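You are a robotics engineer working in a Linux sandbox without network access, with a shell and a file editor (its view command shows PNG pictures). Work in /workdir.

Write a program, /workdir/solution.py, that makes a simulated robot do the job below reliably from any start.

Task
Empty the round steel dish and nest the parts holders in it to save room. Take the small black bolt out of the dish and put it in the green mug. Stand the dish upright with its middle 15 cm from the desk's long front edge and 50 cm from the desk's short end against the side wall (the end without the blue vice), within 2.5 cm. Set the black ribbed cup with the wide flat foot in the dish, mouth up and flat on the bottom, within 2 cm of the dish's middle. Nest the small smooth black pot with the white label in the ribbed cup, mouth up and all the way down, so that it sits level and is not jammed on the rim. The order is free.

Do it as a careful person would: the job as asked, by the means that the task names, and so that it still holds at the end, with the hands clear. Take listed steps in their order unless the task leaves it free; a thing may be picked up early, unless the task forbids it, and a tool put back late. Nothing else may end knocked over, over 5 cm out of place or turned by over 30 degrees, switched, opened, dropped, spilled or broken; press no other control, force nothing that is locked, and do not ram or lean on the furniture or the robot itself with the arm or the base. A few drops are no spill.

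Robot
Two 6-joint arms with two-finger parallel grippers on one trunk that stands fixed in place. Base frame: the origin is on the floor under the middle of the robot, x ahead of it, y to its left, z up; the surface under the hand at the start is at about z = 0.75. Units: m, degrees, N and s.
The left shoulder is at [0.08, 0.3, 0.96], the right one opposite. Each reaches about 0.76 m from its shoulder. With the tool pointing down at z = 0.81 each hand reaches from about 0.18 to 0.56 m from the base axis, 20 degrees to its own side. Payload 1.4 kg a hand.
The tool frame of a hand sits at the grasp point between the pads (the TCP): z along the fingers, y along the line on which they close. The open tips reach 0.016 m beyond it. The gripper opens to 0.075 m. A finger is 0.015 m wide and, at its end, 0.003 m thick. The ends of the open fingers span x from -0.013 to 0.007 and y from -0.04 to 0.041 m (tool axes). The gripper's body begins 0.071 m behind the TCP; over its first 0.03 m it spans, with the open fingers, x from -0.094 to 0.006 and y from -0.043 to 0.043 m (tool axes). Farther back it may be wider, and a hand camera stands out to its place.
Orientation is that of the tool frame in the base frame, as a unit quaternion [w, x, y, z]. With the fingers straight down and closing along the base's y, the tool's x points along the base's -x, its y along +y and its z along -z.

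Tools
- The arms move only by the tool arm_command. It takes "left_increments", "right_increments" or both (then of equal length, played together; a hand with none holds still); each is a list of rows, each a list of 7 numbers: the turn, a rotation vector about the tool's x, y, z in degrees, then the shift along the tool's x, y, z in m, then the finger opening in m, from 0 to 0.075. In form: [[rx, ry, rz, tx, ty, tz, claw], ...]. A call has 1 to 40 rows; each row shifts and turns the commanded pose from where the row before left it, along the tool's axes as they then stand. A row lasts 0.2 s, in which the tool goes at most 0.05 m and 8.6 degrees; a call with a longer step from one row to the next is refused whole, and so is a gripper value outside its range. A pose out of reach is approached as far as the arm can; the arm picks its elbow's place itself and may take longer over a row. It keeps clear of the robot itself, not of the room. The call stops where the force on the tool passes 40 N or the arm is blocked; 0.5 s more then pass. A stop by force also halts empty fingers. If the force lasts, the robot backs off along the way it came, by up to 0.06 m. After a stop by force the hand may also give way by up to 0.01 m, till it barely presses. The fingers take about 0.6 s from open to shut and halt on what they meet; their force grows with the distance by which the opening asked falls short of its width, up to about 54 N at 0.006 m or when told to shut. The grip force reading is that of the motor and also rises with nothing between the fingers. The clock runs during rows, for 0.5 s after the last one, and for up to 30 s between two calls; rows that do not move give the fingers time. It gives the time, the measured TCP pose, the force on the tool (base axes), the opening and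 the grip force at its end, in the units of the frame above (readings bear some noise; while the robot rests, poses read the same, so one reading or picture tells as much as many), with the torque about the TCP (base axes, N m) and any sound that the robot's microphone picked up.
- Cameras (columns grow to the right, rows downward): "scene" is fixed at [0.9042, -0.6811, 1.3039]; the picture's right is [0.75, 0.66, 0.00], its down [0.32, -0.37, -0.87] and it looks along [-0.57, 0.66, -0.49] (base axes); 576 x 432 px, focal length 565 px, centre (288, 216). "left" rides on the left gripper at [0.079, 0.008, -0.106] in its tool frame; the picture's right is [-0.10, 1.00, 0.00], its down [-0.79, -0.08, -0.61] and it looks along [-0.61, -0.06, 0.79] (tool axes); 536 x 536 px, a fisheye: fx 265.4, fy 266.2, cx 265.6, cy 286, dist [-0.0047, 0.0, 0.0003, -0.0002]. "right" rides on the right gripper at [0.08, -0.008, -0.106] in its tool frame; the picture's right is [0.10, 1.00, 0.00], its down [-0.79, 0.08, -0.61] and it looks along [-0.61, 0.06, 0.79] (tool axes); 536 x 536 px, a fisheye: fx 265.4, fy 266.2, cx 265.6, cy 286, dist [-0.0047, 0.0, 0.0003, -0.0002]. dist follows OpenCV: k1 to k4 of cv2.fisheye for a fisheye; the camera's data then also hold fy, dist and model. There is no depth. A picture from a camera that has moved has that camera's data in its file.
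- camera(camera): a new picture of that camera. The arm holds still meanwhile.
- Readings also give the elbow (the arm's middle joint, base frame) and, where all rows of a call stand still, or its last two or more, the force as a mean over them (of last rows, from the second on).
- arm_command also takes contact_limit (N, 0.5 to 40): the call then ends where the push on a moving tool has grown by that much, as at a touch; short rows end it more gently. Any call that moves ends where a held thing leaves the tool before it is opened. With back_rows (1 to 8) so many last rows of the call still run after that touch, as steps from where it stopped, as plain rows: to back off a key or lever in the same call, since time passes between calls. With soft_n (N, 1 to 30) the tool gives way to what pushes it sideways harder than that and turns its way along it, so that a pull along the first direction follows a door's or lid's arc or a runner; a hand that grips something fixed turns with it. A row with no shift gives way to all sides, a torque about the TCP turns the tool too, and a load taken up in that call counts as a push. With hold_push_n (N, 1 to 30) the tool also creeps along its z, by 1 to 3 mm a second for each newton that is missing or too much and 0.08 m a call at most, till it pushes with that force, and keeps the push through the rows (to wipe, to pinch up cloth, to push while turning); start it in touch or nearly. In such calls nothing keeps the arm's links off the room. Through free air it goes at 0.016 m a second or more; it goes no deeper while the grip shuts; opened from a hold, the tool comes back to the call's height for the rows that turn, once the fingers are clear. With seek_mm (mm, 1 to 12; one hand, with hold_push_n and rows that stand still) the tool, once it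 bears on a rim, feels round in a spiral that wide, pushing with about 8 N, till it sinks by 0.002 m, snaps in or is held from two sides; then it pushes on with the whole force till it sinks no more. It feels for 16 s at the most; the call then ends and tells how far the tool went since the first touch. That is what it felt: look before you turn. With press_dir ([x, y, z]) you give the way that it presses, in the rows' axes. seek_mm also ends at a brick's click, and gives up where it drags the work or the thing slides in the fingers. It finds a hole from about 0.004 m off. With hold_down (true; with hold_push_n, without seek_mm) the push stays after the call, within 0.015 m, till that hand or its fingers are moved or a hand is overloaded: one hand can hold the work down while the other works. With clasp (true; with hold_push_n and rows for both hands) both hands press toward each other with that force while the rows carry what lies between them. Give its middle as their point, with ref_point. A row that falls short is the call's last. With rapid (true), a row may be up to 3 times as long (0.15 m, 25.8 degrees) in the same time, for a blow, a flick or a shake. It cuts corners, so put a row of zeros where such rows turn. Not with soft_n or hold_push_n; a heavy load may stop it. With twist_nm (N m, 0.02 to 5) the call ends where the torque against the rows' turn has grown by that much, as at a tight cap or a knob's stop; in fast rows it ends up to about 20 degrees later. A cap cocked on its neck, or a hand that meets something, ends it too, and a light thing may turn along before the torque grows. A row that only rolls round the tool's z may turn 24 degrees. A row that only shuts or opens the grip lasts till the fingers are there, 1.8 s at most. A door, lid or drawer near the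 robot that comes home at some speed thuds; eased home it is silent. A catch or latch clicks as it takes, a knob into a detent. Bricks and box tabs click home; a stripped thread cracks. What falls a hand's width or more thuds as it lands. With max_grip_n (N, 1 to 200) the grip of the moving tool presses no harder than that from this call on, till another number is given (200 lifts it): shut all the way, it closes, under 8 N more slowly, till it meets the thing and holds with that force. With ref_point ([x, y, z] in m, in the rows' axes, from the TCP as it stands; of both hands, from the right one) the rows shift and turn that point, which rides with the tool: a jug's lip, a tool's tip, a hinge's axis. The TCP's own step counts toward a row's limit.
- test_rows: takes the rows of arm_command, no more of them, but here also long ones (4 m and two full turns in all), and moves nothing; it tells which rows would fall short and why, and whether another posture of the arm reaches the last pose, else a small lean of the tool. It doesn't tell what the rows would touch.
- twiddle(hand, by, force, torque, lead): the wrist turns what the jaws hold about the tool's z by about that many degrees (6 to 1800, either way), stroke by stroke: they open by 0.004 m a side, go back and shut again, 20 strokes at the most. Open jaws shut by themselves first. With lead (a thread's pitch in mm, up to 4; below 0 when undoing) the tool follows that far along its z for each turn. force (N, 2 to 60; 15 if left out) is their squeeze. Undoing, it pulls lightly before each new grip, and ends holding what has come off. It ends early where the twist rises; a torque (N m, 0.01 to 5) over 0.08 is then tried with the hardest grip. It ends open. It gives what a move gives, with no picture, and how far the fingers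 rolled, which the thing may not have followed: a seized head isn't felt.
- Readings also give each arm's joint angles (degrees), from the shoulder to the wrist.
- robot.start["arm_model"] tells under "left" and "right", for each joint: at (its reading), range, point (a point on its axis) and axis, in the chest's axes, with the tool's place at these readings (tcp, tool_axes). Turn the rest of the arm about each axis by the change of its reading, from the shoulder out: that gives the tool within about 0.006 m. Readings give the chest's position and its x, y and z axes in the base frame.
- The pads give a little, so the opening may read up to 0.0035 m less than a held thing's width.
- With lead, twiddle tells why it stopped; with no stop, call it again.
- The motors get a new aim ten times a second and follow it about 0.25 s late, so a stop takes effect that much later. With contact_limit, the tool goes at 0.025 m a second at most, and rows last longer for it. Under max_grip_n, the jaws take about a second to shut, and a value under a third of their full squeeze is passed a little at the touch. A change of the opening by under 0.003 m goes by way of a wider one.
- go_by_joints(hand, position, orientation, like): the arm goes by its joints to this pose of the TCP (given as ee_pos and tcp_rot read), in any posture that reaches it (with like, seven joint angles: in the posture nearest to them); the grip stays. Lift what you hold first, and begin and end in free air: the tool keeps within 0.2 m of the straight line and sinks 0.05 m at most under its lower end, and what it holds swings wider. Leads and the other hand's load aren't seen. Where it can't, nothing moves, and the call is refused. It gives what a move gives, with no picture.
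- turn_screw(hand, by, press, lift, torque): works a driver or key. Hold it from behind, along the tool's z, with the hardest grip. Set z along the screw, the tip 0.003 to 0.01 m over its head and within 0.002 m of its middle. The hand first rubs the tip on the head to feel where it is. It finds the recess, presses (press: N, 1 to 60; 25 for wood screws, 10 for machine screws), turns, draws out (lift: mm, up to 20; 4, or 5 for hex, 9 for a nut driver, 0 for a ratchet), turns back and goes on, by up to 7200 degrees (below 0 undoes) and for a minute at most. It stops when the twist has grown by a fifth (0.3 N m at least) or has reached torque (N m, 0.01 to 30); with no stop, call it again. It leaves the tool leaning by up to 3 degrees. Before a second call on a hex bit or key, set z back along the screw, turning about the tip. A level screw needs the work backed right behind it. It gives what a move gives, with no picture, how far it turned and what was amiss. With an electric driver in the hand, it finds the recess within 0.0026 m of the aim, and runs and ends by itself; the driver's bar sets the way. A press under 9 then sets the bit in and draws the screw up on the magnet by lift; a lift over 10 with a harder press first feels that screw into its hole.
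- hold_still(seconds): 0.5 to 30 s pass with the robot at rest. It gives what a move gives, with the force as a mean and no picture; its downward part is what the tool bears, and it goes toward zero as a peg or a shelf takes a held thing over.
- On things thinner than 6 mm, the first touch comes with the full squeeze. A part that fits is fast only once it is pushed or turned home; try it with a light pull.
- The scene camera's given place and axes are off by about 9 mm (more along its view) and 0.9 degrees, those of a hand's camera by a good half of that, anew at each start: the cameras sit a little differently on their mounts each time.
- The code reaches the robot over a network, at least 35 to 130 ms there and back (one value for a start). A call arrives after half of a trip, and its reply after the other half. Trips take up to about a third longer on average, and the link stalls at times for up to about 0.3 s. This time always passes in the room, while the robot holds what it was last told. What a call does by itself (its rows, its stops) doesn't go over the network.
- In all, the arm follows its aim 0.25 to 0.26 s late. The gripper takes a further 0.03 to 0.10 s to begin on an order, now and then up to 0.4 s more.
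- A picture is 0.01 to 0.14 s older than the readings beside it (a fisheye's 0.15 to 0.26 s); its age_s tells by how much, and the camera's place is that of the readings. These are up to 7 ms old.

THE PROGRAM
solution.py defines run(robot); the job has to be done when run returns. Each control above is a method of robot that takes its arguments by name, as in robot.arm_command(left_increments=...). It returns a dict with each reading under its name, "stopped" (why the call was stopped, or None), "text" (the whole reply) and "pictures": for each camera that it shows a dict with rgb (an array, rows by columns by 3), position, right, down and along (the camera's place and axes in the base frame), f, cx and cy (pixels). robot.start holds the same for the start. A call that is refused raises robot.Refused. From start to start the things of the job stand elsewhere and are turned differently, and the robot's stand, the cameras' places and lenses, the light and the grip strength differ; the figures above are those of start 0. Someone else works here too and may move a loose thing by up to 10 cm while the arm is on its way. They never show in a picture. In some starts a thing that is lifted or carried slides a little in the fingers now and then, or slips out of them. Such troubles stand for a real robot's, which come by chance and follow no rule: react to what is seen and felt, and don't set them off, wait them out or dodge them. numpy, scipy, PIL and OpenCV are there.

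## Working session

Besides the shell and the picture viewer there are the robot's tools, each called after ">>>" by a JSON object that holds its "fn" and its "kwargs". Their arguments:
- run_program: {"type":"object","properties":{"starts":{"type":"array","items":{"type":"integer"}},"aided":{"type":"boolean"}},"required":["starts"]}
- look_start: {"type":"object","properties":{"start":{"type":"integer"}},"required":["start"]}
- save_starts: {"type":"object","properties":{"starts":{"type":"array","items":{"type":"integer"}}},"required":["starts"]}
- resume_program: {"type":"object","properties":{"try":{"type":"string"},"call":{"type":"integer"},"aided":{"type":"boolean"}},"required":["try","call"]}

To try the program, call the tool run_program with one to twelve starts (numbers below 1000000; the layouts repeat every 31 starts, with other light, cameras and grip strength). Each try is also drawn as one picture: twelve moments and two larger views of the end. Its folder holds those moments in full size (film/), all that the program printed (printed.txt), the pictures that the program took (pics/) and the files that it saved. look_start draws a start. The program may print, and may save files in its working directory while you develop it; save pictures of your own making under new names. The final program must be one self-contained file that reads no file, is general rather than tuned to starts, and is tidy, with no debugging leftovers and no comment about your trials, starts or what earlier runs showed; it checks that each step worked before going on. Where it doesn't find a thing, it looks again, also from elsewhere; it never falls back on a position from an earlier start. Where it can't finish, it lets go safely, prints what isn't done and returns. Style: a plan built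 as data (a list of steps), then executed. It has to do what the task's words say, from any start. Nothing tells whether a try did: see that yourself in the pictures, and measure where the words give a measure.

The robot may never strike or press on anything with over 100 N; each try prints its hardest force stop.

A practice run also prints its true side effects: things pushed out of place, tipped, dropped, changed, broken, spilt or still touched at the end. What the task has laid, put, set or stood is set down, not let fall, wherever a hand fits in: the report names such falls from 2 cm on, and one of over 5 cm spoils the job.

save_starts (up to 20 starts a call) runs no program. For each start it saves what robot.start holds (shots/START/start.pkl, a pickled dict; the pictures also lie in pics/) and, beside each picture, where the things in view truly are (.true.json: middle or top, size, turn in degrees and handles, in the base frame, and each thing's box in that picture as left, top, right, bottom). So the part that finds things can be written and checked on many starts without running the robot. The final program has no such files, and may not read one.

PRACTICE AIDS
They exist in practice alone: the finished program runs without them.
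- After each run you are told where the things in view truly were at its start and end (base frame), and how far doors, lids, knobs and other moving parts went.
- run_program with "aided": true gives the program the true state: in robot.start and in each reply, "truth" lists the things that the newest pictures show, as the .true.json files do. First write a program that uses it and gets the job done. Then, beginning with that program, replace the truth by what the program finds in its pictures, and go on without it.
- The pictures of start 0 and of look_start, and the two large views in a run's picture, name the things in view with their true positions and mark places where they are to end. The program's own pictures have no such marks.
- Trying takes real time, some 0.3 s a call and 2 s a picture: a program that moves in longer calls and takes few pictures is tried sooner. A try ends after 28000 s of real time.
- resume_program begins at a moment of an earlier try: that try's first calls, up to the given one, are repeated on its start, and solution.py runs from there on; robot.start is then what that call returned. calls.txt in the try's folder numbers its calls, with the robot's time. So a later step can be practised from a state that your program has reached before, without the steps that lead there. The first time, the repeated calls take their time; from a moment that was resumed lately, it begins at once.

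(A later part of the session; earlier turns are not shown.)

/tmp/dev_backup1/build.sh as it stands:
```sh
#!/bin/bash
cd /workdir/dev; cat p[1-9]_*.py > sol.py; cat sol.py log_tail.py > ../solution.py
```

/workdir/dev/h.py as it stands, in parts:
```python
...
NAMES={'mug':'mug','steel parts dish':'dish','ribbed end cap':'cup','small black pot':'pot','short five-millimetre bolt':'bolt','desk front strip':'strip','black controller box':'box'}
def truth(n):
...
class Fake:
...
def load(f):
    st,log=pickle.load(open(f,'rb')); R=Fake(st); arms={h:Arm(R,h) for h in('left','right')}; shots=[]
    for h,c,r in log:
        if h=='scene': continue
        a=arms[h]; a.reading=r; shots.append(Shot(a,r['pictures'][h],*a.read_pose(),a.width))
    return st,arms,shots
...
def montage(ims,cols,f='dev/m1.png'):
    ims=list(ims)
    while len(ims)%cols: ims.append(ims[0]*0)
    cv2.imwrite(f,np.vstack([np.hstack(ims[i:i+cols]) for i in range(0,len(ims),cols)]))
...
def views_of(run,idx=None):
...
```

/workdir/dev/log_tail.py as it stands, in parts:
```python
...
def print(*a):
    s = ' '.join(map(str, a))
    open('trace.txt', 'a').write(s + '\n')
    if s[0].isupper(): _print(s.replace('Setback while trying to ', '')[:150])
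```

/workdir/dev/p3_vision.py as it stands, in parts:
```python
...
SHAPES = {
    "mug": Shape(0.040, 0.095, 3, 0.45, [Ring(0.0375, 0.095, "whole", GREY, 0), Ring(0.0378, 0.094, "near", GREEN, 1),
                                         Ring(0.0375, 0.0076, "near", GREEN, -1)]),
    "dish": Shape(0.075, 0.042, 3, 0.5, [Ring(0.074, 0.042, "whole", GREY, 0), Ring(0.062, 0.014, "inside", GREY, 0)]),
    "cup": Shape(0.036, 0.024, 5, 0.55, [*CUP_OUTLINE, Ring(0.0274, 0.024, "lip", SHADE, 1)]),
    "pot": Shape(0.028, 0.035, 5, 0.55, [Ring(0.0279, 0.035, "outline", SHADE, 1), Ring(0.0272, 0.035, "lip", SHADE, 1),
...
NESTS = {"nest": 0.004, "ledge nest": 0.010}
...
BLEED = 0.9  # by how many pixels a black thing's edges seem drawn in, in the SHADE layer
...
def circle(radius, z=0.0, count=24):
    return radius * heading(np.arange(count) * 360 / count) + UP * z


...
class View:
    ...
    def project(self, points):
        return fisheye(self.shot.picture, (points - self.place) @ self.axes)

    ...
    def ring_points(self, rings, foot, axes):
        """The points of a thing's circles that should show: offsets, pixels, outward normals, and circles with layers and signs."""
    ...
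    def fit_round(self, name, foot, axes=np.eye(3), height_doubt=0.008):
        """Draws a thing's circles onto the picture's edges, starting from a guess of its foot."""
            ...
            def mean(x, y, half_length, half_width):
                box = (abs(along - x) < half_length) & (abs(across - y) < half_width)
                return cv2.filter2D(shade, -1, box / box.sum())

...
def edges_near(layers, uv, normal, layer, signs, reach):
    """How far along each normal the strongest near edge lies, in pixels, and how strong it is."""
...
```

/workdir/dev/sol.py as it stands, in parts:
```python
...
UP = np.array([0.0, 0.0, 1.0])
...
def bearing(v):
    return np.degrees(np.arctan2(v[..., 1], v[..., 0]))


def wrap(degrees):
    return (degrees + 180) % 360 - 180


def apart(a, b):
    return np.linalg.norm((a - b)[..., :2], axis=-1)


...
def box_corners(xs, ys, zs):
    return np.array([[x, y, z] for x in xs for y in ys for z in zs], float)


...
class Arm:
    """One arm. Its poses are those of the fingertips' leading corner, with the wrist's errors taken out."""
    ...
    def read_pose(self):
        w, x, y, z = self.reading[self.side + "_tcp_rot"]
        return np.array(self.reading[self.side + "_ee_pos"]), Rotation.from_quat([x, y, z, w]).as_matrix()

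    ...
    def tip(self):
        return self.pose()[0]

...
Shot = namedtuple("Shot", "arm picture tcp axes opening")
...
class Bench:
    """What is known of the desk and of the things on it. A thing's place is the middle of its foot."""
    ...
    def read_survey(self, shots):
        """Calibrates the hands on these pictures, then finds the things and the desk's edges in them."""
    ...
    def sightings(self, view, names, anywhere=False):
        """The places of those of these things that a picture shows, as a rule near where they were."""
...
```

```bash
cd /workdir && bash dev/build.sh; cat dev/ev.py dev/calls.py dev/t13.py dev/pics.py dev/t12.py; python3 dev/ev.py runs/018_*; ls runs/018_start15
```

```text
# summary of aided runs: end errors and unexplained moves
from h import *
for run in sys.argv[1:]:
    n=int(run.split('start')[1]); G=truth(n); st,log=pickle.load(open(run+'/log.pkl','rb')); last={}; ev=[]
    for i,(h,c,r) in enumerate(log):
        for t in r.get('truth',[]):
            k=NAMES.get(t['name'])
            if k in('bolt','mug','dish','cup','pot'):
                p=np.array(t['centre'])
                if k in last and apart(p,last[k][0])>0.012 and not (r['load'] and r['load'][0]==k) and not any(w in r['where'] for w in('set_down','drop_in')) and not (k=='bolt' and i<15 and p[2]<.762):
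                    ev.append(f"{i}:{k} {np.round((p-last[k][0])*1000).astype(int).tolist()} t{t['tilt']}")
                last[k]=(p,t['tilt'])
    d=last['dish'][0]-G['goal']; f=lambda v:np.round([v@G['inward']*1000,v@np.cross(UP,G['inward'])*1000]).astype(int).tolist()
    sp=f(log[-1][2]['spot']-G['goal']) if 'spot' in log[-1][2] else None
    print(run[5:],'dish',f(d),'spot',sp,'cup %.0f'%(apart(last['cup'][0],last['dish'][0])*1000),'pot %.0f z%.0f t%d'%(apart(last['cup'][0],last['pot'][0])*1000,(last['pot'][0][2]-.781)*1000,last['pot'][1]),'bolt %.0f z%.0f'%(apart(last['bolt'][0],last['mug'][0])*1000,last['bolt'][0][2]*1000),'|','; '.join(ev))
from h import *
C=pickle.load(open(sys.argv[1]+'/calls.pkl','rb')); st,_=pickle.load(open(sys.argv[1]+'/log.pkl','rb')); R=Fake(st); arms={h:Arm(R,h) for h in('left','right')}
a0,a1=(int(sys.argv[2]),int(sys.argv[3])) if len(sys.argv)>2 else (0,9999); k=-1
for i,(n,kw,r) in enumerate(C):
    if n=='camera': k+=1
    if not a0<=i<a1: continue
    w='/'.join(r['where'].split('/')[-3:])
    if n=='camera': print(i,'PIC',k,w); continue
    h=r['side']; a=arms[h]; a.reading=r; a.wrist_error=r['cal'][0]; rows=np.array(kw.get(h+'_increments',[[0]*7]))
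    d=rows[:,3:6].sum(0)@a.read_pose()[1].T
    print(i,h[0],w[-34:].ljust(34),'d',(d*1000).round(0).astype(int),'tip',a.tip*1000,a.stance,'w%.1f'%(a.width*1000),'F',np.round(r[h+'_wrist_force']).astype(int),(r['stopped'] or '')[:70])
# shows whole pictures with all sightings drawn
from h import *
ims=[]
for a in sys.argv[1:]:
    run,i=a.split(':'); i=int(i); v=views_of('runs/'+run,[i])[i]
    b=Bench(); b.things=dict(v.r['things']); held=[v.load[0]] if v.load else []
    got=dict(b.sightings(v,[k for k in ROUND if k not in held],anywhere='look_round' in v.r['where']))
    im=(255*(v.rgb[:,:,::-1]/255)**.6).astype('u1').copy(); im[v.mask<.5]=im[v.mask<.5]*0.8+np.array([0,0,40])
    for k,f in got.items():
        for q in v.ring_points(SHAPES[k].rings,f,np.eye(3))[1]: cv2.circle(im,tuple(int(round(x)) for x in q),1,{'mug':(255,0,0),'dish':(255,255,0),'cup':(0,255,0),'pot':(0,255,255)}[k],-1)
    print(a,v.r['where'][-30:],{k:(np.round((f-v.T.get(k,0))*1000).astype(int).tolist(),round(float(v.fit_round(k,f).quality),2)) for k,f in got.items()},v.tilt)
    cv2.putText(im,a,(5,20),0,.6,(0,255,255),2); ims.append(im)
montage(ims,3)
from h import *
st,log=pickle.load(open(sys.argv[1]+'/log.pkl','rb'))
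print('; '.join(f"{i}{h[0]} {'/'.join(r['where'].split('/')[-4:-1])}{'+'+r['load'][0] if r['load'] else ''}" for i,(h,c,r) in enumerate(log) if 'look_round' not in r['where'] and (len(sys.argv)<3 or int(sys.argv[2])<=i<int(sys.argv[3]))))
# replays every look of some runs: which things are found, how far from the truth
from h import *
bad=0;tot=0;tt=0;n=0
for run in sys.argv[1:]:
    V=views_of(run); out=[]
    for i,v in V.items():
        if not v.T: continue
        b=Bench(); b.things={} if 'survey' in v.r['where'] else dict(v.r['things']); held=[v.load[0]] if v.load else []
        t=time.time(); got=dict(b.sightings(v,[k for k in ROUND if k not in held],anywhere='look_round' in v.r['where'])); tt+=time.time()-t; n+=1
        for k in ROUND:
            if k in held or k not in v.T: continue
            c=v.T[k]; d=np.linalg.norm(c-v.place); lim=(0.045 if k=='mug' else 0.02)+0.05*d
            if k in got:
                tot+=1
                if apart(got[k],c)>lim+(d>.45)*.04 or abs(got[k][2]-c[2])>0.025: out.append(f"{i}:{k} WRONG {np.round((got[k]-c)*1000)} d{d:.2f}"); bad+=1
            elif apart(c,v.arm.tip)<0.075 and d<0.26 and not(k=='mug' and 'find_bolt' in v.r['where']): out.append(f"{i}:{k} missed")
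        for k in got:
            if k not in v.T: out.append(f"{i}:{k} GHOST {np.round(got[k]*1000)}")
    print(run,'; '.join(out))
print(bad,tot,tt/n)
018_start15 dish [5, -21] spot None cup 8 pot 0 z8 t4 bolt 18 z760 | 18:cup [-19, -49, 0] t0
018_start16 dish [-2, -5] spot None cup 2 pot 0 z4 t0 bolt 17 z760 | 
018_start17 dish [4, -5] spot None cup 7 pot 0 z7 t1 bolt 18 z760 | 18:cup [41, 74, 0] t0
018_start18 dish [6, -2] spot None cup 7 pot 0 z9 t2 bolt 21 z760 | 
018_start19 dish [3, 0] spot None cup 7 pot 0 z6 t1 bolt 27 z760 | 
018_start21 dish [-7, 1] spot None cup 1 pot 0 z5 t1 bolt 18 z760 | 
018_start22 dish [0, -6] spot None cup 1 pot 0 z8 t1 bolt 19 z760 | 23:pot [52, -21, 0] t0
018_start23 dish [1, -3] spot None cup 5 pot 0 z9 t3 bolt 15 z760 | 
calls.pkl
calls.txt
film
film.png
log.pkl
pics
printed.txt
solution.py
```

```bash
cd /workdir && cat runs/018_start15/printed.txt; echo ------; cat runs/018_start21/printed.txt
```

```text
bolt in dish 72
bolt right 1.5 [-80.  10.  10.] [ 0. 20.  0.]
bolt in dish 73
bolt in dish 51
bolt in mug 64
dish right 0.4 [ 60.  20. -22.] [ 80.  20. -22.]
set dish [-1.  1. 10.]
cup left 1.1 [ 0. 35.  0.] [-30.  35.   0.]
Setback while trying to set the ribbed cup in the dish: the cup is not where it was
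cup left 1.1 [ 0. 35.  0.] [-30.  35.   0.]
gauge [-1. -0.  0.]
gauge [ 1. -1. -1.]
set cup [ 4. -2.  3.]
pot left 1.1 [-10.  40.   0.] [-30.  40.   0.]
gauge [-2.  1.  2.]
gauge [ 0. -1. -1.]
rim [ 8. -2. 17.]
rim [ 5. -3.  6.]
set pot [ 5. -3.  6.]
Setback while trying to nest the pot in the cup: the pot was not seen from close by
pot left 2.4 [-10.  40.   0.] [-10.  40.   0.]
gauge []
gauge []
gauge []
rim [ 3. -2. -4.]
set pot [ 3. -2. -4.]
Setback while trying to nest the pot in the cup: the pot was not seen from close by
All done.
------
bolt in dish 54
bolt right 0.9 [90.  0. -5.] [10. 20.  0.]
bolt in dish 48
bolt in dish 36
bolt in mug 35
dish right 0.3 [ 50.  20. -22.] [ 70.  20. -22.]
set dish [ 1.  3. -4.]
cup left 0.4 [ 0. 25.  0.] [-30.  25.   0.]
gauge [ 0. -0.  0.]
gauge [ 0. -0. -0.]
Setback while trying to set the ribbed cup in the dish: the cup did not come to stand where it should
cup left 0.0 [ 0. 25.  0.] [ 0. 25.  0.]
set cup [ 5.  1. -1.]
cup left 0.7 [40. 25.  0.] [10. 25.  0.]
gauge [-1. -1.  1.]
gauge [ 0. -0. -0.]
set cup [ 2. -3. -1.]
pot left 0.7 [10. 25.  0.] [ 0. 25.  0.]
gauge [-1. -0. -0.]
gauge [ 1.  0. -0.]
rim [ 2. -2.  1.]
set pot [ 2. -2.  1.]
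All done.
```

```bash
cd /workdir && cat dev/h.py; python3 dev/pics.py runs/018_start15; python3 dev/pics.py runs/018_start21; python3 dev/calls.py runs/018_start21 | awk '/PIC 19 /,/PIC 23 /' | cut -c1-170
```

```text
import sys,pickle,json,glob,time; sys.path.insert(0,'/workdir/dev')
from sol import *
np.set_printoptions(precision=1,suppress=True,linewidth=220)
NAMES={'mug':'mug','steel parts dish':'dish','ribbed end cap':'cup','small black pot':'pot','short five-millimetre bolt':'bolt','desk front strip':'strip','black controller box':'box'}
def truth(n):
    T={}
    for f in glob.glob(f'/workdir/shots/{n%31}/pics/*.true.json')+glob.glob(f'/workdir/shots/{n%31+31}/pics/*.true.json'):
        for t in json.load(open(f))['things']:
            if t['name'] in NAMES: T[NAMES[t['name']]]=t
    P={k:np.array([*t['centre'][:2],t['foot_top_z'][0]]) for k,t in T.items() if 'centre' in t}
    if 'mug' in T:
        h=np.array(T['mug']['handles'][0])-P['mug']; h[2]=0; P['mug']=P['mug']-0.019*unit(h); P['handle']=unit(h)
    a=T['dish']['yaw']+90; P['inward']=heading(a); P['goal']=P['dish']+0.01*heading(a)+0.18*heading(a+90); P['boltyaw']=T['bolt']['yaw'] if 'bolt' in T else None
    return P
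class Fake:
    def __init__(s,start): s.start=start
def load(f):
    st,log=pickle.load(open(f,'rb')); R=Fake(st); arms={h:Arm(R,h) for h in('left','right')}; shots=[]
    for h,c,r in log:
        if h=='scene': continue
        a=arms[h]; a.reading=r; shots.append(Shot(a,r['pictures'][h],*a.read_pose(),a.width))
    return st,arms,shots
def overlay(v,name,foot,half,size=380,img=None,axes=np.eye(3),g=0.6):
    sh=SHAPES[name]; u=v.project(foot+UP*sh.height/2); k=size/(2*half)
    M=np.array([[k,0,size/2-k*u[0]],[0,k,size/2-k*u[1]]])
    src=(255*(v.rgb[:,:,::-1]/255)**g).astype('u1') if img is None else cv2.cvtColor(img.clip(0,255).astype('u1'),cv2.COLOR_GRAY2BGR)
    im=cv2.warpAffine(src,M,(size,size),flags=cv2.INTER_CUBIC)
    m=cv2.warpAffine(v.mask,M,(size,size)); im[m<.5]=im[m<.5]*0.8+np.array([0,0,40])
    for q in v.ring_points(sh.rings,foot,axes)[1]@M[:,:2].T+M[:,2]: cv2.circle(im,(int(round(q[0])),int(round(q[1]))),1,(0,0,255) if name=='mug' else (0,255,0),-1)
    return im
def montage(ims,cols,f='dev/m1.png'):
    ims=list(ims)
    while len(ims)%cols: ims.append(ims[0]*0)
    cv2.imwrite(f,np.vstack([np.hstack(ims[i:i+cols]) for i in range(0,len(ims),cols)]))
def quick(f,n):
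    st,arms,shots=load(f); T=truth(n)
    for h,a in arms.items():
        S=[s for s in shots if s.arm is a and s.opening>0.07]; calibrate_mount(a,S); y=calibrate_wrist(a,S[:6])
        a.wrist_error[2]+=np.radians(wrap((np.degrees(y)-bearing(T['inward']))*4)/4)
    return arms,shots,T
COL=[(0,0,255),(0,160,0),(255,0,0),(0,160,200),(200,0,200),(200,160,0),(0,0,0),(120,120,120)]*3
def plot(curves,w=600,h=190):
    im=np.full((h,w,3),255,'u1')
    if not curves: return im
    lo=min(c.min() for _,c in curves);hi=max(c.max() for _,c in curves)
    for k in range(13): cv2.line(im,(k*w//12,0),(k*w//12,h),(225,225,225) if k!=6 else (120,120,120),1)
    for i,c in curves: cv2.polylines(im,[np.c_[np.linspace(0,w,len(c)),h-5-(c-lo)/(hi-lo)*(h-10)].astype('i4')],False,COL[i],1,cv2.LINE_AA)
    cv2.putText(im,'%.0f..%.0f'%(lo,hi),(3,14),0,.5,(0,0,0),1); cv2.rectangle(im,(0,0),(w-1,h-1),(0,0,0)); return im
def views_of(run,idx=None):
    st,log=pickle.load(open(run+'/log.pkl','rb')); out={}
    last={h:r['cal'] for h,c,r in log}
    for i,(h,c,r) in enumerate(log):
        if idx is not None and i not in idx: continue
        a=Arm(Fake(st),h); a.reading=r; a.wrist_error,a.camera_place=last[h] if 'survey' in r['where'] else r['cal']
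        v=View(Shot(a,r['pictures'][h],*a.read_pose(),a.width)); v.r=r; v.arm=a; v.load=r['load']; v.bare=v.mask.copy()
        if r['load']: tip,ax=a.pose(); v.hide(tip+(r['load'][1]@ax.T if len(r['load'][1])!=48 else ax@r['load'][2]+hull_of(r['load'][0])))
        v.T={NAMES[t['name']]:np.array([*t['centre'][:2],t['foot_top_z'][0]]) for t in r.get('truth',[]) if t['name'] in NAMES and 'centre' in t}
        v.tilt={NAMES[t['name']]:t.get('tilt') for t in r.get('truth',[]) if t['name'] in NAMES}
        out[i]=v
    return out
7r attempt/find_bolt; 8r take/approach/sight; 9r take/approach/sight; 10r drop_in_mug/approach/sight+bolt; 11r drop_in_mug/approach/sight+bolt; 12r bring/play/drop_in_mug; 13r attempt/find_bolt; 14r take/approach/sight; 15r take/approach/sight; 16r play/set_down/sight; 17l take/approach/sight; 18l take/approach/sight; 19l take/approach/sight; 20l take/approach/sight; 21l bring/play/take+cup; 22l set_down/approach/sight+cup; 23l play/set_down/sight; 24l take/approach/sight; 25l take/approach/sight; 26l bring/play/take+pot; 27l set_down/approach/sight+pot; 28l play/set_down/sight; 29l play/set_down/sight; 30r play/set_down/sight; 38l take/approach/sight; 39l take/approach/sight; 40l bring/play/take+pot; 41l set_down/approach/sight+pot; 42l set_down/approach/sight+pot; 43l play/set_down/sight; 44l play/set_down/sight; 45r play/set_down/sight; 53l attempt/inspect; 54r attempt/inspect
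7r attempt/find_bolt; 8r take/approach/sight; 9r take/approach/sight; 10r drop_in_mug/approach/sight+bolt; 11r drop_in_mug/approach/sight+bolt; 12r bring/play/drop_in_mug; 13r attempt/find_bolt; 14r take/approach/sight; 15r take/approach/sight; 16r play/set_down/sight; 17l take/approach/sight; 18l take/approach/sight; 19l bring/play/take+cup; 20l set_down/approach/sight+cup; 21l play/set_down/sight; 29l take/approach/sight; 30l take/approach/sight; 31l bring/play/take+cup; 32l set_down/approach/sight+cup; 33l play/set_down/sight; 34l take/approach/sight; 35l take/approach/sight; 36l bring/play/take+pot; 37l set_down/approach/sight+pot; 38l play/set_down/sight; 39l attempt/inspect; 40r attempt/inspect
145 PIC 19 play/take/look
146 l approach/travel/creep              d [ 0  0 20] tip [600.  340.1 798.2] [-0.  25.   0.1] w57.5 F [ 6  1 -2] 
147 l approach/travel/creep              d [ 1  0 12] tip [599.8 340.4 809. ] [-0.  25.   0.1] w57.5 F [-2  0 -2] 
148 l set_down/approach/travel           d [-164 -260    6] tip [519.   52.3 821.2] [-29.8  25.    0.8] w57.5 F [-3  1 -2] 
149 l approach/travel/settle             d [-4 -4 -3] tip [515.4  49.8 818.9] [-29.8  25.    0.4] w57.5 F [ 8 -4  0] 
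150 PIC 20 approach/sight/look
151 l set_down/touch_down/creep          d [ -6  -2 -10] tip [508.6  46.7 809.7] [-30.3  25.    0.2] w57.5 F [ 9 -5 -2] 
152 l set_down/touch_down/creep          d [  0   1 -10] tip [510.4  44.8 806.8] [-29.8  25.7  -0.1] w57.5 F [-1  1  0] 
153 l set_down/touch_down/creep          d [ -1   2 -10] tip [510.7  44.9 801.7] [-29.7  26.1   0. ] w57.5 F [ 2 -1  0] 
154 l set_down/touch_down/creep          d [ 2 -3  9] tip [508.9  44.1 798. ] [-29.3  26.3  -0.1] w57.5 F [ 3  0 -2] 
155 l recover/let_go/creep               d [ 0  0 10] tip [505.8  46.  801.4] [-29.5  25.7  -0.2] w57.5 F [ 0  0 -3] 
156 l recover/let_go/creep               d [ 3 -2 10] tip [509.1  43.9 814.3] [-29.4  26.5  -0.2] w57.5 F [ 0  0 -3] 
157 l recover/let_go/creep               d [ 0  0 10] tip [509.4  43.1 823.4] [-29.   26.8   0.1] w57.5 F [ 1  1 -2] 
158 l recover/let_go/creep               d [0 1 6] tip [508.9  43.5 830.2] [-29.1  26.3   0.1] w57.5 F [ 2  0 -2] 
159 l play/set_down/travel               d [-23 307 -45] tip [574.6 339.1 800.6] [-0.  26.4 -0.4] w57.5 F [-2 -1  2] 
160 l set_down/travel/settle             d [ -7   3 -15] tip [567.2 341.4 784.4] [ 0.1 25.  -0.3] w57.5 F [2 0 2] 
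161 l set_down/touch_down/creep          d [  0   1 -10] tip [566.8 342.3 776.2] [-0.3 24.7 -0.1] w57.5 F [0 0 2] 
162 l set_down/touch_down/creep          d [ 0  0 -3] tip [566.1 343.6 771.6] [-0.2 24.9  0.5] w57.5 F [3 0 1] 
163 l set_down/touch_down/creep          d [ 1 -1 -5] tip [566.4 343.3 766.9] [-0.  25.1  0.2] w57.5 F [-3  0  2] 
164 l set_down/touch_down/creep          d [ 1 -1 -5] tip [565.9 342.8 759.6] [-0.  24.9  0.2] w57.5 F [-3  0  2] 
165 l set_down/touch_down/creep          d [ 1  0 -5] tip [567.1 342.7 758.2] [ 0.1 25.   0.2] w57.5 F [-6 -1  2] 
166 l set_down/touch_down/creep          d [ 0  0 -5] tip [571.6 342.8 758.9] [ 0.2 25.9  0.2] w57.5 F [-1  0  3] 
167 l set_down/touch_down/creep          d [-4  0 -5] tip [571.5 343.3 758.2] [ 0.1 26.   0.1] w57.5 F [ 1 -1  5] 
168 l set_down/touch_down/creep          d [ 5  0 11] tip [571.9 343.1 759.1] [ 0.3 26.4  0.3] w57.5 F [2 1 2] 
169 l set_down/release/grip              d [0 0 0] tip [568.9 343.6 754.7] [ 0.5 26.4  0.2] w75.0 F [0 0 1] 
170 l set_down/release/creep             d [ 0  0 10] tip [564.2 342.5 755.1] [ 0.4 25.2  0.1] w75.0 F [-2 -1 -1] 
171 l set_down/release/creep             d [ 4  1 10] tip [569.6 342.3 762.4] [ 0.3 26.1  0.4] w75.0 F [10  0 -4] 
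172 l set_down/release/creep             d [-1  1 10] tip [572.3 344.4 776.2] [ 0.4 27.3  0.4] w75.0 F [6 0 0] 
173 l set_down/release/creep             d [-3 -1 10] tip [564.7 343.7 782.1] [ 0.5 25.9  0.4] w75.0 F [ 3  0 -3] 
174 l set_down/release/creep             d [4 0 4] tip [568.6 344.4 787.1] [ 0.3 26.3  0.4] w75.0 F [-6 -1 -1] 
175 l set_down/release/creep             d [ 0 -1 20] tip [568.8 343.2 805.3] [ 0.2 26.2  0.5] w75.0 F [-1  0 -4] 
176 l set_down/release/creep             d [ 0  0 10] tip [568.9 342.8 816.3] [ 0.1 26.6  0.5] w75.0 F [-2  0 -4] 
177 PIC 21 set_down/sight/look
178 l look_round/travel/creep            d [ 0  0 12] tip [569.5 342.7 827.9] [ 0.1 26.6  0.5] w75.0 F [ 6  0 -2] 
179 l recover/look_round/travel          d [-214 -147  188] tip [343.7 169.7 982.1] [-19.6   1.1   0.5] w75.0 F [ 5 -2  2] 
180 PIC 22 attempt/recover/look_round
181 l recover/look_round/travel          d [-70  94   8] tip [319.6 280.1 992.2] [24.3 -0.4  0.3] w75.0 F [3 0 2] 
182 PIC 23 attempt/recover/look_round
```

```bash
cd /workdir && cat > dev/t23.py <<'EOF'
# replays the survey: spot error, and things' errors (inward, along) in survey and at the close look after the dish was set
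from h import *
for run in sys.argv[1:]:
    n=int(run.split('start')[1]); G=truth(n); st,log=pickle.load(open(run+'/log.pkl','rb')); R=Fake(st); arms={h:Arm(R,h) for h in('left','right')}; shots=[]
    for h,c,r in log:
        if 'survey' in r['where']:
            a=arms[h]; a.reading=r; shots.append(Shot(a,r['pictures'][h],*a.read_pose(),a.width))
    b=Bench()
    try: b.read_survey(shots[:7])
    except Setback as e: print(run,e); b.read_survey(shots)
    f=lambda v:np.round([v@G['inward']*1000,v@np.cross(UP,G['inward'])*1000]).astype(int).tolist()
    s=''
    for i,(h,c,r) in enumerate(log[:-1]):
        T={NAMES[t['name']]:np.array(t['centre']) for t in r.get('truth',[]) if t['name'] in NAMES and 'centre' in t}
        if 'dish' in T and ('set_down' in r['where'] or 'take' in r['where']) and apart(T['dish'],np.array(r[h+'_ee_pos']))<0.1 and (not r['load'] or 'set_down' in r['where']):
            s+=f" {i}{h[0]}:{f(log[i+1][2]['things']['dish']-T['dish'])}"
            if 'dish' in T and apart(T['dish'],G['goal'])<0.04 and not r['load']: s+=f"(true {f(T['dish']-G['goal'])})"
    print(run[5:],'spot',f(b.spot-G['goal']),'turn %.1f'%wrap(bearing(b.inward)-bearing(G['inward'])),{k:f(b.things[k]-G[k]) for k in('dish','mug','cup','pot')},s[:170])
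EOF
python3 dev/t23.py runs/017_* runs/018_* runs/012_*
```

```text
017_start12 spot [-2, 4] turn -0.3 {'dish': [1, 5], 'mug': [-10, 0], 'cup': [-1, 5], 'pot': [-3, 4]}  8r:[1, 10] 9r:[1, 10] 14l:[-1, -4] 15l:[8, 184] 16l:[0, -4](true [0, 4]) 20l:[-1, -3] 21l:[0, -2](true [0, 4]) 25l:[0, -2] 26l:[0, -4](true [0, 4])
017_start13 spot [-3, -5] turn 0.1 {'dish': [-2, 1], 'mug': [-5, -2], 'cup': [-7, -4], 'pot': [-4, -1]}  8r:[1, 9] 9r:[1, 9] 14l:[3, 0] 15l:[7, 172] 16l:[4, 0](true [-2, -6]) 22l:[1, -2] 23l:[3, -1](true [-2, -6]) 27l:[3, -1] 28l:[1, -1](true [-2, -6])
017_start14 spot [-2, -2] turn -0.3 {'dish': [0, 4], 'mug': [-5, 2], 'cup': [-1, 0], 'pot': [0, 3]}  8r:[-1, 3] 9r:[-1, 3] 14l:[2, -2] 15l:[9, 178] 16l:[2, -2](true [-4, -3]) 20l:[264, 37](true [-4, -3]) 21l:[264, 37](true [-4, -3]) 22l:[264, 37](true [-4, -3]) 24l:[190
017_start3 spot [-1, 4] turn 0.0 {'dish': [-4, 3], 'mug': [3, 1], 'cup': [-2, 9], 'pot': [0, 3]}  8r:[0, -5] 9r:[0, -5] 14l:[4, 1] 15l:[10, 182] 16l:[3, 0](true [-4, 0]) 20l:[1, -2] 21l:[3, 1](true [-4, 0]) 25l:[3, 1] 26l:[4, 1](true [-4, 0])
017_start4 spot [-2, -3] turn 0.3 {'dish': [-1, 5], 'mug': [-1, 9], 'cup': [-1, 10], 'pot': [0, 6]}  15r:[-4, 4] 16r:[-4, 4] 21r:[-4, -2] 22r:[11, 172] 30r:[4, 7] 31r:[-7, 71] 32r:[4, 4](true [-2, -5]) 36r:[5, 2] 37r:[6, 4](true [-2, -5]) 41r:[6, 4] 42r:[5, 2](true [-2,
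017_start5 spot [-4, -5] turn 0.4 {'dish': [0, 3], 'mug': [1, 5], 'cup': [-4, -1], 'pot': [-2, -3]}  8r:[2, 2] 9r:[2, 2] 14r:[1, 2] 15r:[7, 177] 16r:[1, 1](true [-2, -5]) 20l:[-2, -13] 21l:[-2, -14](true [-2, -5]) 25l:[-2, -14] 26l:[-2, -14](true [-2, -5])
018_start15 spot [-4, -10] turn -0.4 {'dish': [-2, -6], 'mug': [1, -1], 'cup': [-8, -6], 'pot': [-10, -6]}  8r:[0, 12] 9r:[0, 12] 14r:[-3, 11] 15r:[6, 170] 16r:[-7, 14](true [5, -21]) 22l:[1, -3] 23l:[2, -2](true [5, -21]) 27l:[2, -2] 28l:[3, -3](true [5, -21]) 29l:[3, -3](tru
018_start16 spot [-1, 1] turn 0.2 {'dish': [0, 9], 'mug': [2, 5], 'cup': [6, 10], 'pot': [5, 7]}  8r:[1, 4] 9r:[1, 4] 14l:[7, 5] 15l:[9, 181] 16l:[3, 6](true [-2, -5]) 20l:[3, 5] 21l:[3, 4](true [-2, -5]) 25l:[3, 4] 26l:[3, 5](true [-2, -5])
018_start17 spot [-2, -5] turn 0.1 {'dish': [-2, 5], 'mug': [-3, 4], 'cup': [-8, -4], 'pot': [-7, -10]}  8r:[-1, 11] 9r:[-1, 11] 14l:[0, -7] 15l:[11, 174] 16l:[3, -1](true [4, -5]) 22l:[0, -7] 23l:[1, -6](true [4, -5]) 27l:[1, -6] 28l:[1, -6](true [4, -5])
runs/018_start18 the dish was not seen
018_start18 spot [-3, -1] turn 0.4 {'dish': [0, 3], 'mug': [0, 5], 'cup': [3, 5], 'pot': [2, 4]}  15r:[4, 7] 16r:[4, 7] 21l:[3, -2] 22l:[12, 177] 23l:[3, 0](true [6, -2]) 27l:[0, -3] 28l:[2, -2](true [6, -2]) 32l:[2, -2] 33l:[2, -2](true [6, -2])
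018_start19 spot [-4, -3] turn 0.3 {'dish': [-3, 2], 'mug': [-1, 4], 'cup': [-9, -3], 'pot': [-7, -4]}  8r:[1, -1] 9r:[1, -1] 14l:[-6, -11] 15l:[9, 175] 16l:[-4, -7](true [3, 0]) 20l:[0, -7] 21l:[-1, -5](true [3, 0]) 25l:[-1, -5] 26l:[1, -6](true [3, 0])
018_start21 spot [-6, -8] turn -0.1 {'dish': [-4, -2], 'mug': [1, 0], 'cup': [2, 0], 'pot': [0, -3]}  8r:[1, -1] 9r:[1, -1] 14r:[2, -3] 15r:[5, 175] 16r:[4, -4](true [-7, 1]) 20l:[-1, -6] 32l:[1, -6] 33l:[2, -6](true [-7, 1]) 37l:[2, -6] 38l:[3, -7](true [-7, 1])
018_start22 spot [-1, 3] turn 0.2 {'dish': [0, 4], 'mug': [-2, 2], 'cup': [1, 7], 'pot': [0, 5]}  8r:[1, 5] 9r:[1, 5] 14r:[1, 8] 15r:[10, 182] 16r:[-1, 10](true [0, -6]) 20l:[1, -2] 21l:[0, -2](true [0, -6]) 27l:[0, -2] 28l:[0, -2](true [0, -6])
018_start23 spot [-3, 1] turn 0.2 {'dish': [4, 3], 'mug': [-4, 7], 'cup': [0, 5], 'pot': [-2, 3]}  8r:[-1, 4] 9r:[-1, 4] 14r:[0, 6] 15r:[7, 181] 16r:[-3, 7](true [1, -3]) 20l:[0, -4] 21l:[-1, -4](true [1, -3]) 25l:[-1, -4] 26l:[-2, -5](true [1, -3])
012_start11 spot [0, -3] turn -0.5 {'dish': [1, 5], 'mug': [1, 1], 'cup': [2, 3], 'pot': [0, 3]}  8r:[0, 5] 9r:[0, 5] 14l:[9, 4] 15l:[11, 176] 16l:[5, 5](true [-2, -15]) 20l:[4, 5] 21l:[4, 4](true [-2, -15]) 25l:[4, 4] 26l:[3, 4](true [-2, -15])
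012_start3 spot [0, 1] turn -0.7 {'dish': [-2, -4], 'mug': [1, -2], 'cup': [-1, 6], 'pot': [3, 1]}  73l:[0, 4] 74l:[9, 183] 75l:[5, 1](true [-5, 2]) 79l:[0, -2] 80l:[4, 1](true [-5, 2]) 92l:[4, 1] 105l:[4, 1] 106l:[5, 0](true [-5, 2])
012_start4 spot [2, -7] turn 0.2 {'dish': [1, 3], 'mug': [-2, 6], 'cup': [6, 6], 'pot': [6, 5]}  15r:[-4, 4] 16r:[-4, 4] 21r:[-3, -2] 22r:[14, 173] 23r:[2, -4](true [3, -1]) 27r:[4, 1] 28r:[4, 1](true [3, -1]) 32r:[4, 1] 33r:[4, 1](true [3, -1]) 42r:[4, 1](true [3, 
012_start5 spot [-4, -4] turn 0.6 {'dish': [2, 4], 'mug': [1, 5], 'cup': [-5, 1], 'pot': [-2, -1]}  8r:[5, 1] 9r:[5, 1] 14r:[0, 2] 15r:[6, 178] 16r:[1, 1](true [-3, -4]) 20l:[1, 1] 33l:[1, 1] 48l:[1, 1] 61l:[1, 1]
012_start7 spot [-4, -2] turn 0.1 {'dish': [-2, 1], 'mug': [-5, 0], 'cup': [-7, -7], 'pot': [-6, -3]}  8r:[-1, 4] 9r:[-1, 4] 14l:[-6, -10] 15l:[7, 177] 16l:[-3, -7](true [0, 2]) 20l:[-1, -6] 21l:[-1, -5](true [0, 2]) 25l:[-1, -5] 26l:[0, -5](true [0, 2])
012_start9 spot [0, 1] turn -0.5 {'dish': [2, 2], 'mug': [-4, -1], 'cup': [-1, 0], 'pot': [-1, 0]}  8r:[3, 1] 9r:[3, 1] 14l:[1, -10] 15l:[10, 181] 16l:[3, -3](true [-4, 6]) 20l:[0, -8] 21l:[2, -8](true [-4, 6]) 25l:[2, -8] 26l:[3, -8](true [-4, 6])
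```

```bash
cd /workdir && cat dev/t16.py; python3 dev/t13.py 018_start15:28 018_start15:29 018_start15:43; python3 dev/t16.py 018_start15:28 018_start15:29 018_start15:43 018_start15:44 018_start15:38 018_start15:39
```

```text
from h import *
for a in sys.argv[1:]:
    run,i=a.split(':'); i=int(i); v=views_of('runs/'+run,[i])[i]; c=v.T['cup']; o=[]
    for k in ('cup','pot',*NESTS):
        cc=v.T['pot'] if k=='pot' else c
        f=max((v.fit_round(k,cc+d) for d in box_corners(*[np.arange(-.009,.01,.0045)]*3)),key=merit); o.append(f"{k} {np.round((f.foot-cc)*1000)} q{f.quality:.2f} s{f.seen:.2f}")
    print(a,'seat',round((v.T['pot']-c)[2]*1000),v.tilt['pot'],' | '.join(o))
018_start15:28 bring/play/set_down/sight/look {'dish': ([3, -3, 8], 0.69)} {'bolt': 3, 'mug': 0, 'dish': 0, 'cup': 0, 'pot': 2, 'box': 0}
018_start15:29 bring/play/set_down/sight/look {'dish': ([3, -3, 10], 0.74)} {'bolt': 3, 'mug': 0, 'dish': 0, 'cup': 0, 'pot': 2, 'box': 0}
018_start15:43 bring/play/set_down/sight/look {'dish': ([2, -4, 6], 0.71)} {'bolt': 3, 'mug': 0, 'dish': 0, 'strip': None, 'cup': 0, 'pot': 4, 'box': 0}
018_start15:28 seat 7 2 cup [ 2. -3.  6.] q0.41 s1.00 | pot [ 1. -3.  9.] q0.54 s1.00 | nest [-0. -2. 12.] q0.51 s1.00 | ledge nest [ 2. -4.  6.] q0.53 s1.00
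018_start15:29 seat 7 2 cup [ 1. -2.  9.] q0.38 s1.00 | pot [ 0. -2. 12.] q0.54 s1.00 | nest [ 1. -2. 13.] q0.53 s1.00 | ledge nest [ 2. -3.  8.] q0.55 s1.00
018_start15:43 seat 5 4 cup [-1. -3.  6.] q0.47 s1.00 | pot [ 1. -4.  8.] q0.48 s1.00 | nest [-4. -3. 10.] q0.52 s1.00 | ledge nest [ 2. -4.  3.] q0.52 s1.00
018_start15:44 seat 5 4 cup [-0. -3.  8.] q0.45 s1.00 | pot [ 0. -3. 10.] q0.51 s1.00 | nest [-1. -2. 10.] q0.51 s1.00 | ledge nest [ 2. -3.  4.] q0.55 s1.00
018_start15:38 seat 7 2 cup [-0. -3.  6.] q0.45 s1.00 | pot [-1. -3.  8.] q0.66 s1.00 | nest [ 0. -3. 10.] q0.56 s1.00 | ledge nest [ 1. -3.  4.] q0.61 s1.00
018_start15:39 seat 7 2 cup [ 2. -1.  4.] q0.48 s1.00 | pot [ 1. -2.  7.] q0.50 s1.00 | nest [-7. -2. 13.] q0.52 s1.00 | ledge nest [ 2. -1.  4.] q0.56 s1.00
```

View /workdir/dev/m1.png

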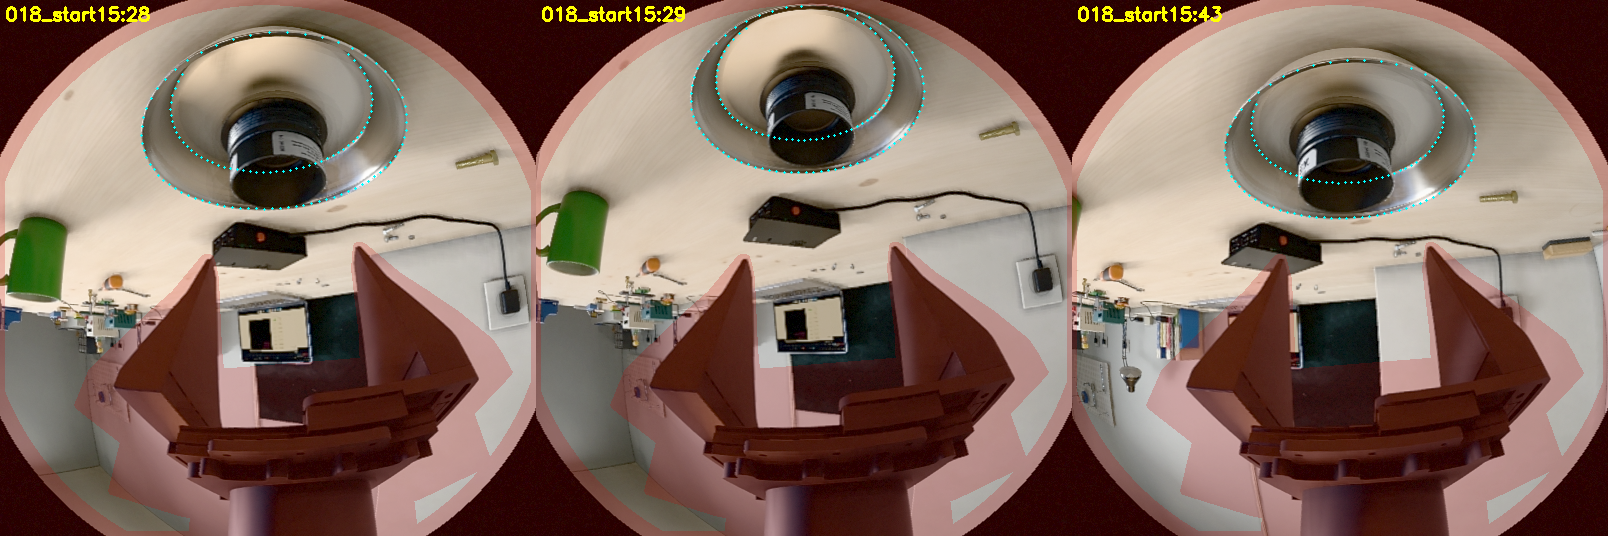

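```bash
cd /workdir && cat > dev/t24.py <<'EOF'
# zoomed nest/cup fit with per-point backing (green good, red bad)
from h import *
ims=[]
for a in sys.argv[1:]:
    run,i,*nm=a.split(':'); i=int(i); v=views_of('runs/'+run,[i])[i]; names=nm or NESTS; c=v.T['pot' if nm==['pot'] else 'cup']
    f=max((v.fit_round(k,c+d) for k in names for d in box_corners(*[np.arange(-.009,.01,.009)]*3)),key=merit); sh=SHAPES[f.name]
    pts,uv,normal,kinds,seen=v.ring_points(sh.rings,f.foot,np.eye(3)); shift,st=edges_near(v.layers,uv-normal*BLEED,normal,*kinds.T[1:],2)
    back=st**2/(st**2+sh.contrast**2)*np.exp(-.5*(shift/(0.5+0.1/np.linalg.norm(f.foot-v.place)))**2)
    size,half=500,75; u=v.project(f.foot+UP*sh.height/2); k=size/(2*half); M=np.array([[k,0,size/2-k*u[0]],[0,k,size/2-k*u[1]]])
    im=cv2.warpAffine((255*(v.rgb[:,:,::-1]/255)**.5).astype('u1'),M,(size,size),flags=cv2.INTER_CUBIC)
    for q,b in zip(uv@M[:,:2].T+M[:,2],back): cv2.circle(im,(int(round(q[0])),int(round(q[1]))),2,(0,int(255*b),int(255*(1-b))),-1)
    print(a,f.name,'q%.2f'%f.quality,[(int((kinds[:,0]==n).sum()),round(float(back[kinds[:,0]==n].mean()),2)) for n in range(len(sh.rings)) if (kinds[:,0]==n).any()]); ims.append(im)
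montage(ims,3)
EOF
python3 dev/t24.py 018_start15:28 018_start15:29 018_start15:43 018_start21:38 018_start16:26 012_start11:25:cup
```

```text
018_start15:28 ledge nest q0.53 [(47, 0.69), (27, 0.16), (13, 0.26), (46, 0.65)]
018_start15:29 ledge nest q0.54 [(46, 0.81), (27, 0.1), (9, 0.06), (45, 0.62)]
018_start15:43 ledge nest q0.52 [(47, 0.75), (27, 0.09), (14, 0.24), (45, 0.61)]
018_start21:38 nest q0.69 [(45, 0.84), (27, 0.76), (7, 0.15), (45, 0.49)]
018_start16:26 nest q0.71 [(45, 0.82), (26, 0.78), (2, 0.19), (45, 0.57)]
012_start11:25:cup cup q0.59 [(9, 0.9), (44, 0.64), (26, 0.4)]
```

View /workdir/dev/m1.png

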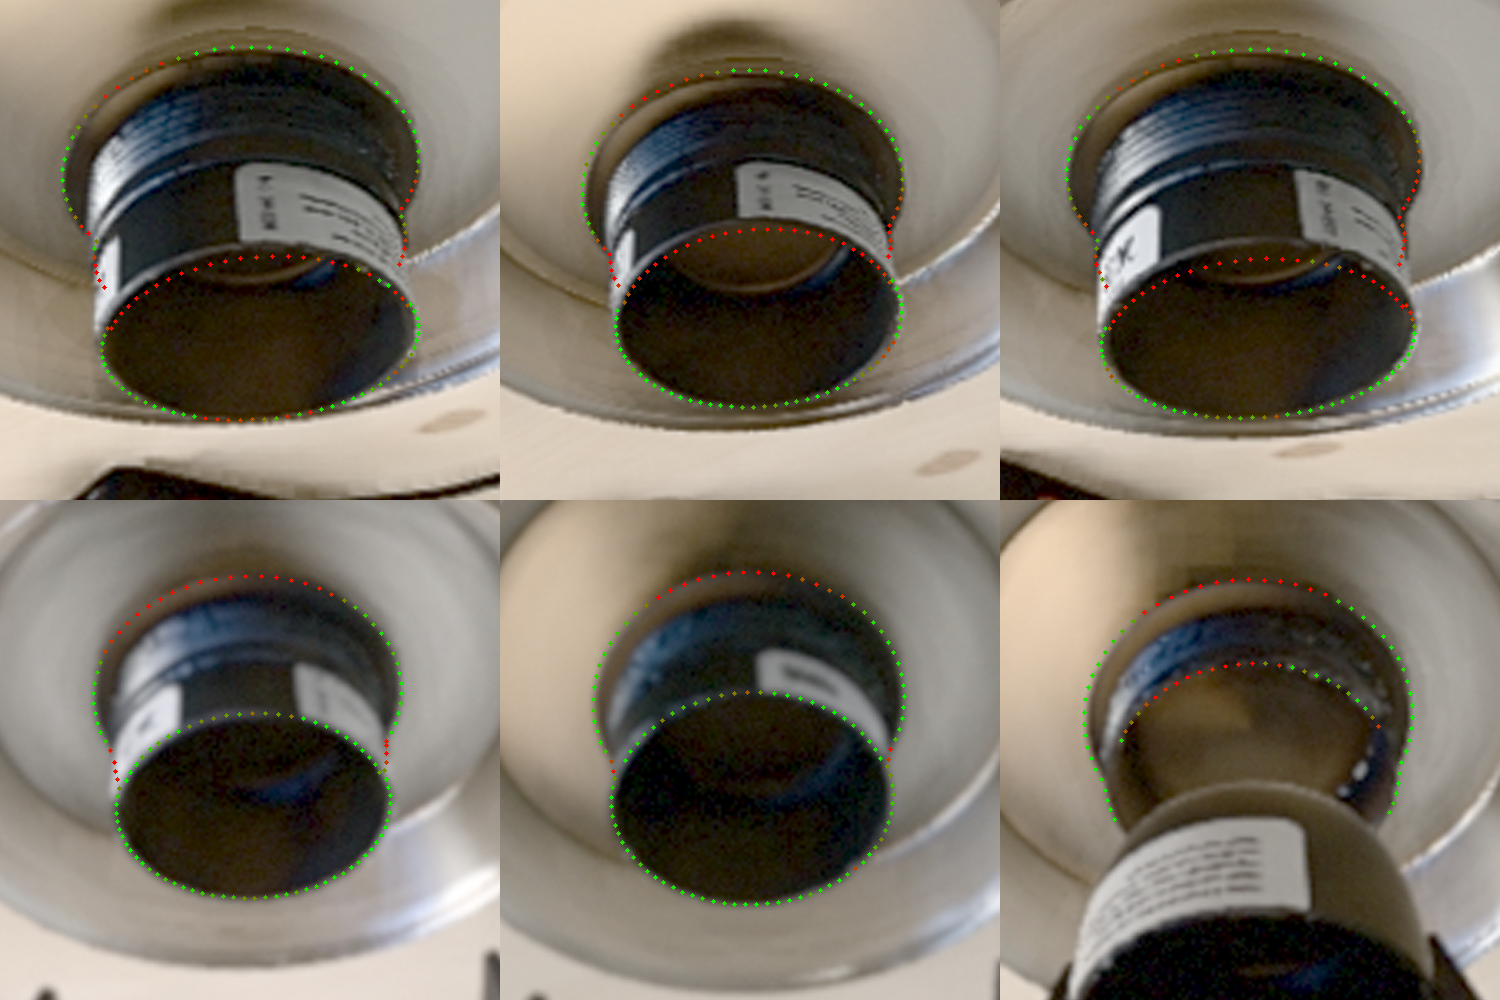

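```bash
cd /workdir && cat > dev/t25.py <<'EOF'
# largest accumulated lag beyond slack in creeps, by place
from h import *
from collections import defaultdict
out=defaultdict(list)
for run in sys.argv[1:]:
    C=pickle.load(open(run+'/calls.pkl','rb')); st,_=pickle.load(open(run+'/log.pkl','rb')); R=Fake(st); arms={h:Arm(R,h) for h in('left','right')}
    prev={}; key=None
    for i,(n,kw,r) in enumerate(C):
        if n=='camera': continue
        h=r['side']; a=arms[h]; a.reading=r; a.wrist_error=r['cal'][0]; rows=np.array(kw.get(h+'_increments',[[0]*7]))
        d=(rows[:,3:6].sum(0)@a.read_pose()[1].T)[2]; z=a.tip[2]; w=r['where']
        if w.endswith('creep') and h in prev:
            k=(w,np.sign(d))
            if k!=key:
                key=k; lag=0; slack=0 if np.sign(d)==prev[h][1] else 0.016; rec=[0,run[5:],i,z]; out[('/'.join(w.split('/')[-3:-1]),int(np.sign(d)))].append(rec); hist=[]
            miss=abs(d)-np.sign(d)*(z-prev[h][0]); lag+=miss
            if miss<0.3*abs(d):
                if lag-miss-slack>rec[0]: rec[0]=lag-miss-slack; rec[2]=i
                lag=slack=0
            prev[h]=(z,np.sign(d))
        else:
            key=None; prev[h]=(z,prev.get(h,(0,0))[1] if w.endswith('grip') else 0)
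for k,v in out.items():
    x=np.array([r[0] for r in v])*1000; print(k,len(v),np.percentile(x,[50,90,97,100]).round(1))
EOF
python3 dev/t25.py runs/017_* runs/018_* runs/012_*; cat dev/t21.py; python3 dev/t21.py runs/018_start18
```

```text
('look_round/travel', 1) 59 [0. 0. 0. 0.]
('take/approach', -1) 96 [ 0.   7.1  9.6 10.9]
('take/touch_down', -1) 38 [0.  3.3 4.1 4.2]
('take/touch_down', 1) 38 [0. 0. 0. 0.]
('play/take', 1) 92 [ 0.  18.6 22.9 26.8]
('approach/travel', 1) 44 [0.  3.  3.5 3.9]
('drop_in_mug/approach', -1) 19 [0.  6.9 7.6 8.5]
('play/drop_in_mug', -1) 19 [0.  3.2 4.1 5.1]
('play/drop_in_mug', 1) 19 [0.  3.1 5.8 6.8]
('park/travel', 1) 67 [0.  0.  0.1 7. ]
('play/take', -1) 88 [0.  2.5 5.2 5.9]
('set_down/travel', 1) 18 [0. 0. 0. 0.]
('set_down/travel', -1) 12 [0. 0. 0. 0.]
('set_down/touch_down', -1) 53 [0.  5.  7.8 9.3]
('set_down/touch_down', 1) 53 [0. 0. 0. 0.]
('set_down/release', 1) 72 [13.6 21.1 23.1 24.2]
('set_down/feel_into_cup', -1) 29 [ 1.2  5.5  8.1 10.6]
('set_down/feel_into_cup', 1) 29 [0. 0. 0. 0.]
('recover/let_go', 1) 21 [ 0.   6.2 10.9 17.4]
('recover/let_go', -1) 1 [0. 0. 0. 0.]
('look_round/travel', -1) 14 [0. 0. 0. 0.]
('set_down/release', -1) 2 [0. 0. 0. 0.]
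('take/approach', 1) 3 [0. 0. 0. 0.]
('set_down/sight', 1) 2 [0. 0. 0. 0.]
('approach/sight', 1) 1 [0. 0. 0. 0.]
('park/travel', -1) 1 [0. 0. 0. 0.]
# survey recall: things well in view but not found
from h import *
n=m=0
for run in sys.argv[1:]:
    o=[]
    for i,v in views_of(run).items():
        if 'look_round' not in v.r['where'] or i>13: continue
        b=Bench(); got=b.sightings(v,ROUND,anywhere=True)
        for k in ROUND:
            if k not in v.T: continue
            c=v.T[k]; d=np.linalg.norm(c-v.place)
            if k in got and apart(got[k],c)>0.06: o.append(f"{i}:{k} WRONG"); continue
            if apart(c,v.place)>.46 or v.fit_round(k,c).seen<.8: continue
            n+=1
            if k not in got:
                m+=1; F=[v.fit_round(k,c+dd) for dd in box_corners(*[np.arange(-.03,.031,.01)]*2,[0])]; f=max(F,key=merit)
                o.append(f"{i}:{k} d{d:.2f} q{f.quality:.2f} w{f.weakest:.2f} s{f.seen:.2f}")
    print(run[5:],'; '.join(o))
print(m,'missed of',n)
018_start18 1:pot d0.47 q0.51 w0.29 s0.90
1 missed of 14
```

```bash
cd /workdir && cat > /tmp/a.py <<'EOF'
import sys; sys.path.insert(0,'/workdir/dev')
from h import *
for run in sys.argv[1:]:
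  o=[]
  for i,v in views_of(run,range(7)).items():
    if 'dish' not in v.T: continue
    c=v.T['dish']; f=max([v.fit_round('dish',c+dd) for dd in box_corners(*[np.arange(-.03,.031,.015)]*2,[0])],key=merit)
    if f.seen>.3: o.append(f"{i} r{apart(c,v.place):.2f} sl{(v.place[2]-.792)/apart(c,v.place):.2f} q{f.quality:.2f} s{f.seen:.2f} {'Y' if 'dish' in Bench().sightings(v,['dish'],True) else 'n'}")
  print(run[5:],' | '.join(o))
EOF
python3 /tmp/a.py runs/018_start18 runs/018_start15 runs/018_start19 runs/017_start4
```

```text
018_start18 0 r0.42 sl0.80 q0.59 s0.61 n | 1 r0.49 sl0.70 q0.69 s0.64 n | 3 r0.34 sl0.99 q0.65 s0.62 n | 4 r0.46 sl0.72 q0.46 s0.42 n | 5 r0.40 sl0.84 q0.60 s0.64 n | 6 r0.42 sl0.82 q0.36 s0.38 n
018_start15 0 r0.44 sl0.73 q0.43 s0.45 n | 1 r0.51 sl0.65 q0.65 s1.00 Y | 3 r0.33 sl1.02 q0.71 s0.41 n | 4 r0.44 sl0.77 q0.67 s1.00 Y | 5 r0.38 sl0.88 q0.40 s0.44 n | 6 r0.41 sl0.85 q0.69 s0.81 Y
018_start19 0 r0.38 sl0.87 q0.76 s0.90 Y | 1 r0.45 sl0.75 q0.77 s0.84 Y | 3 r0.31 sl1.05 q0.66 s0.70 Y | 4 r0.42 sl0.77 q0.47 s0.36 n | 5 r0.36 sl0.88 q0.69 s1.00 Y | 6 r0.38 sl0.87 q0.38 s0.43 n
017_start4 0 r0.57 sl0.59 q0.75 s0.70 n | 2 r0.63 sl0.55 q0.64 s0.57 n | 3 r0.20 sl1.66 q0.77 s0.58 n | 4 r0.05 sl6.50 q0.68 s1.00 Y | 5 r0.08 sl4.14 q0.79 s1.00 Y | 6 r0.13 sl2.48 q0.80 s1.00 Y
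```

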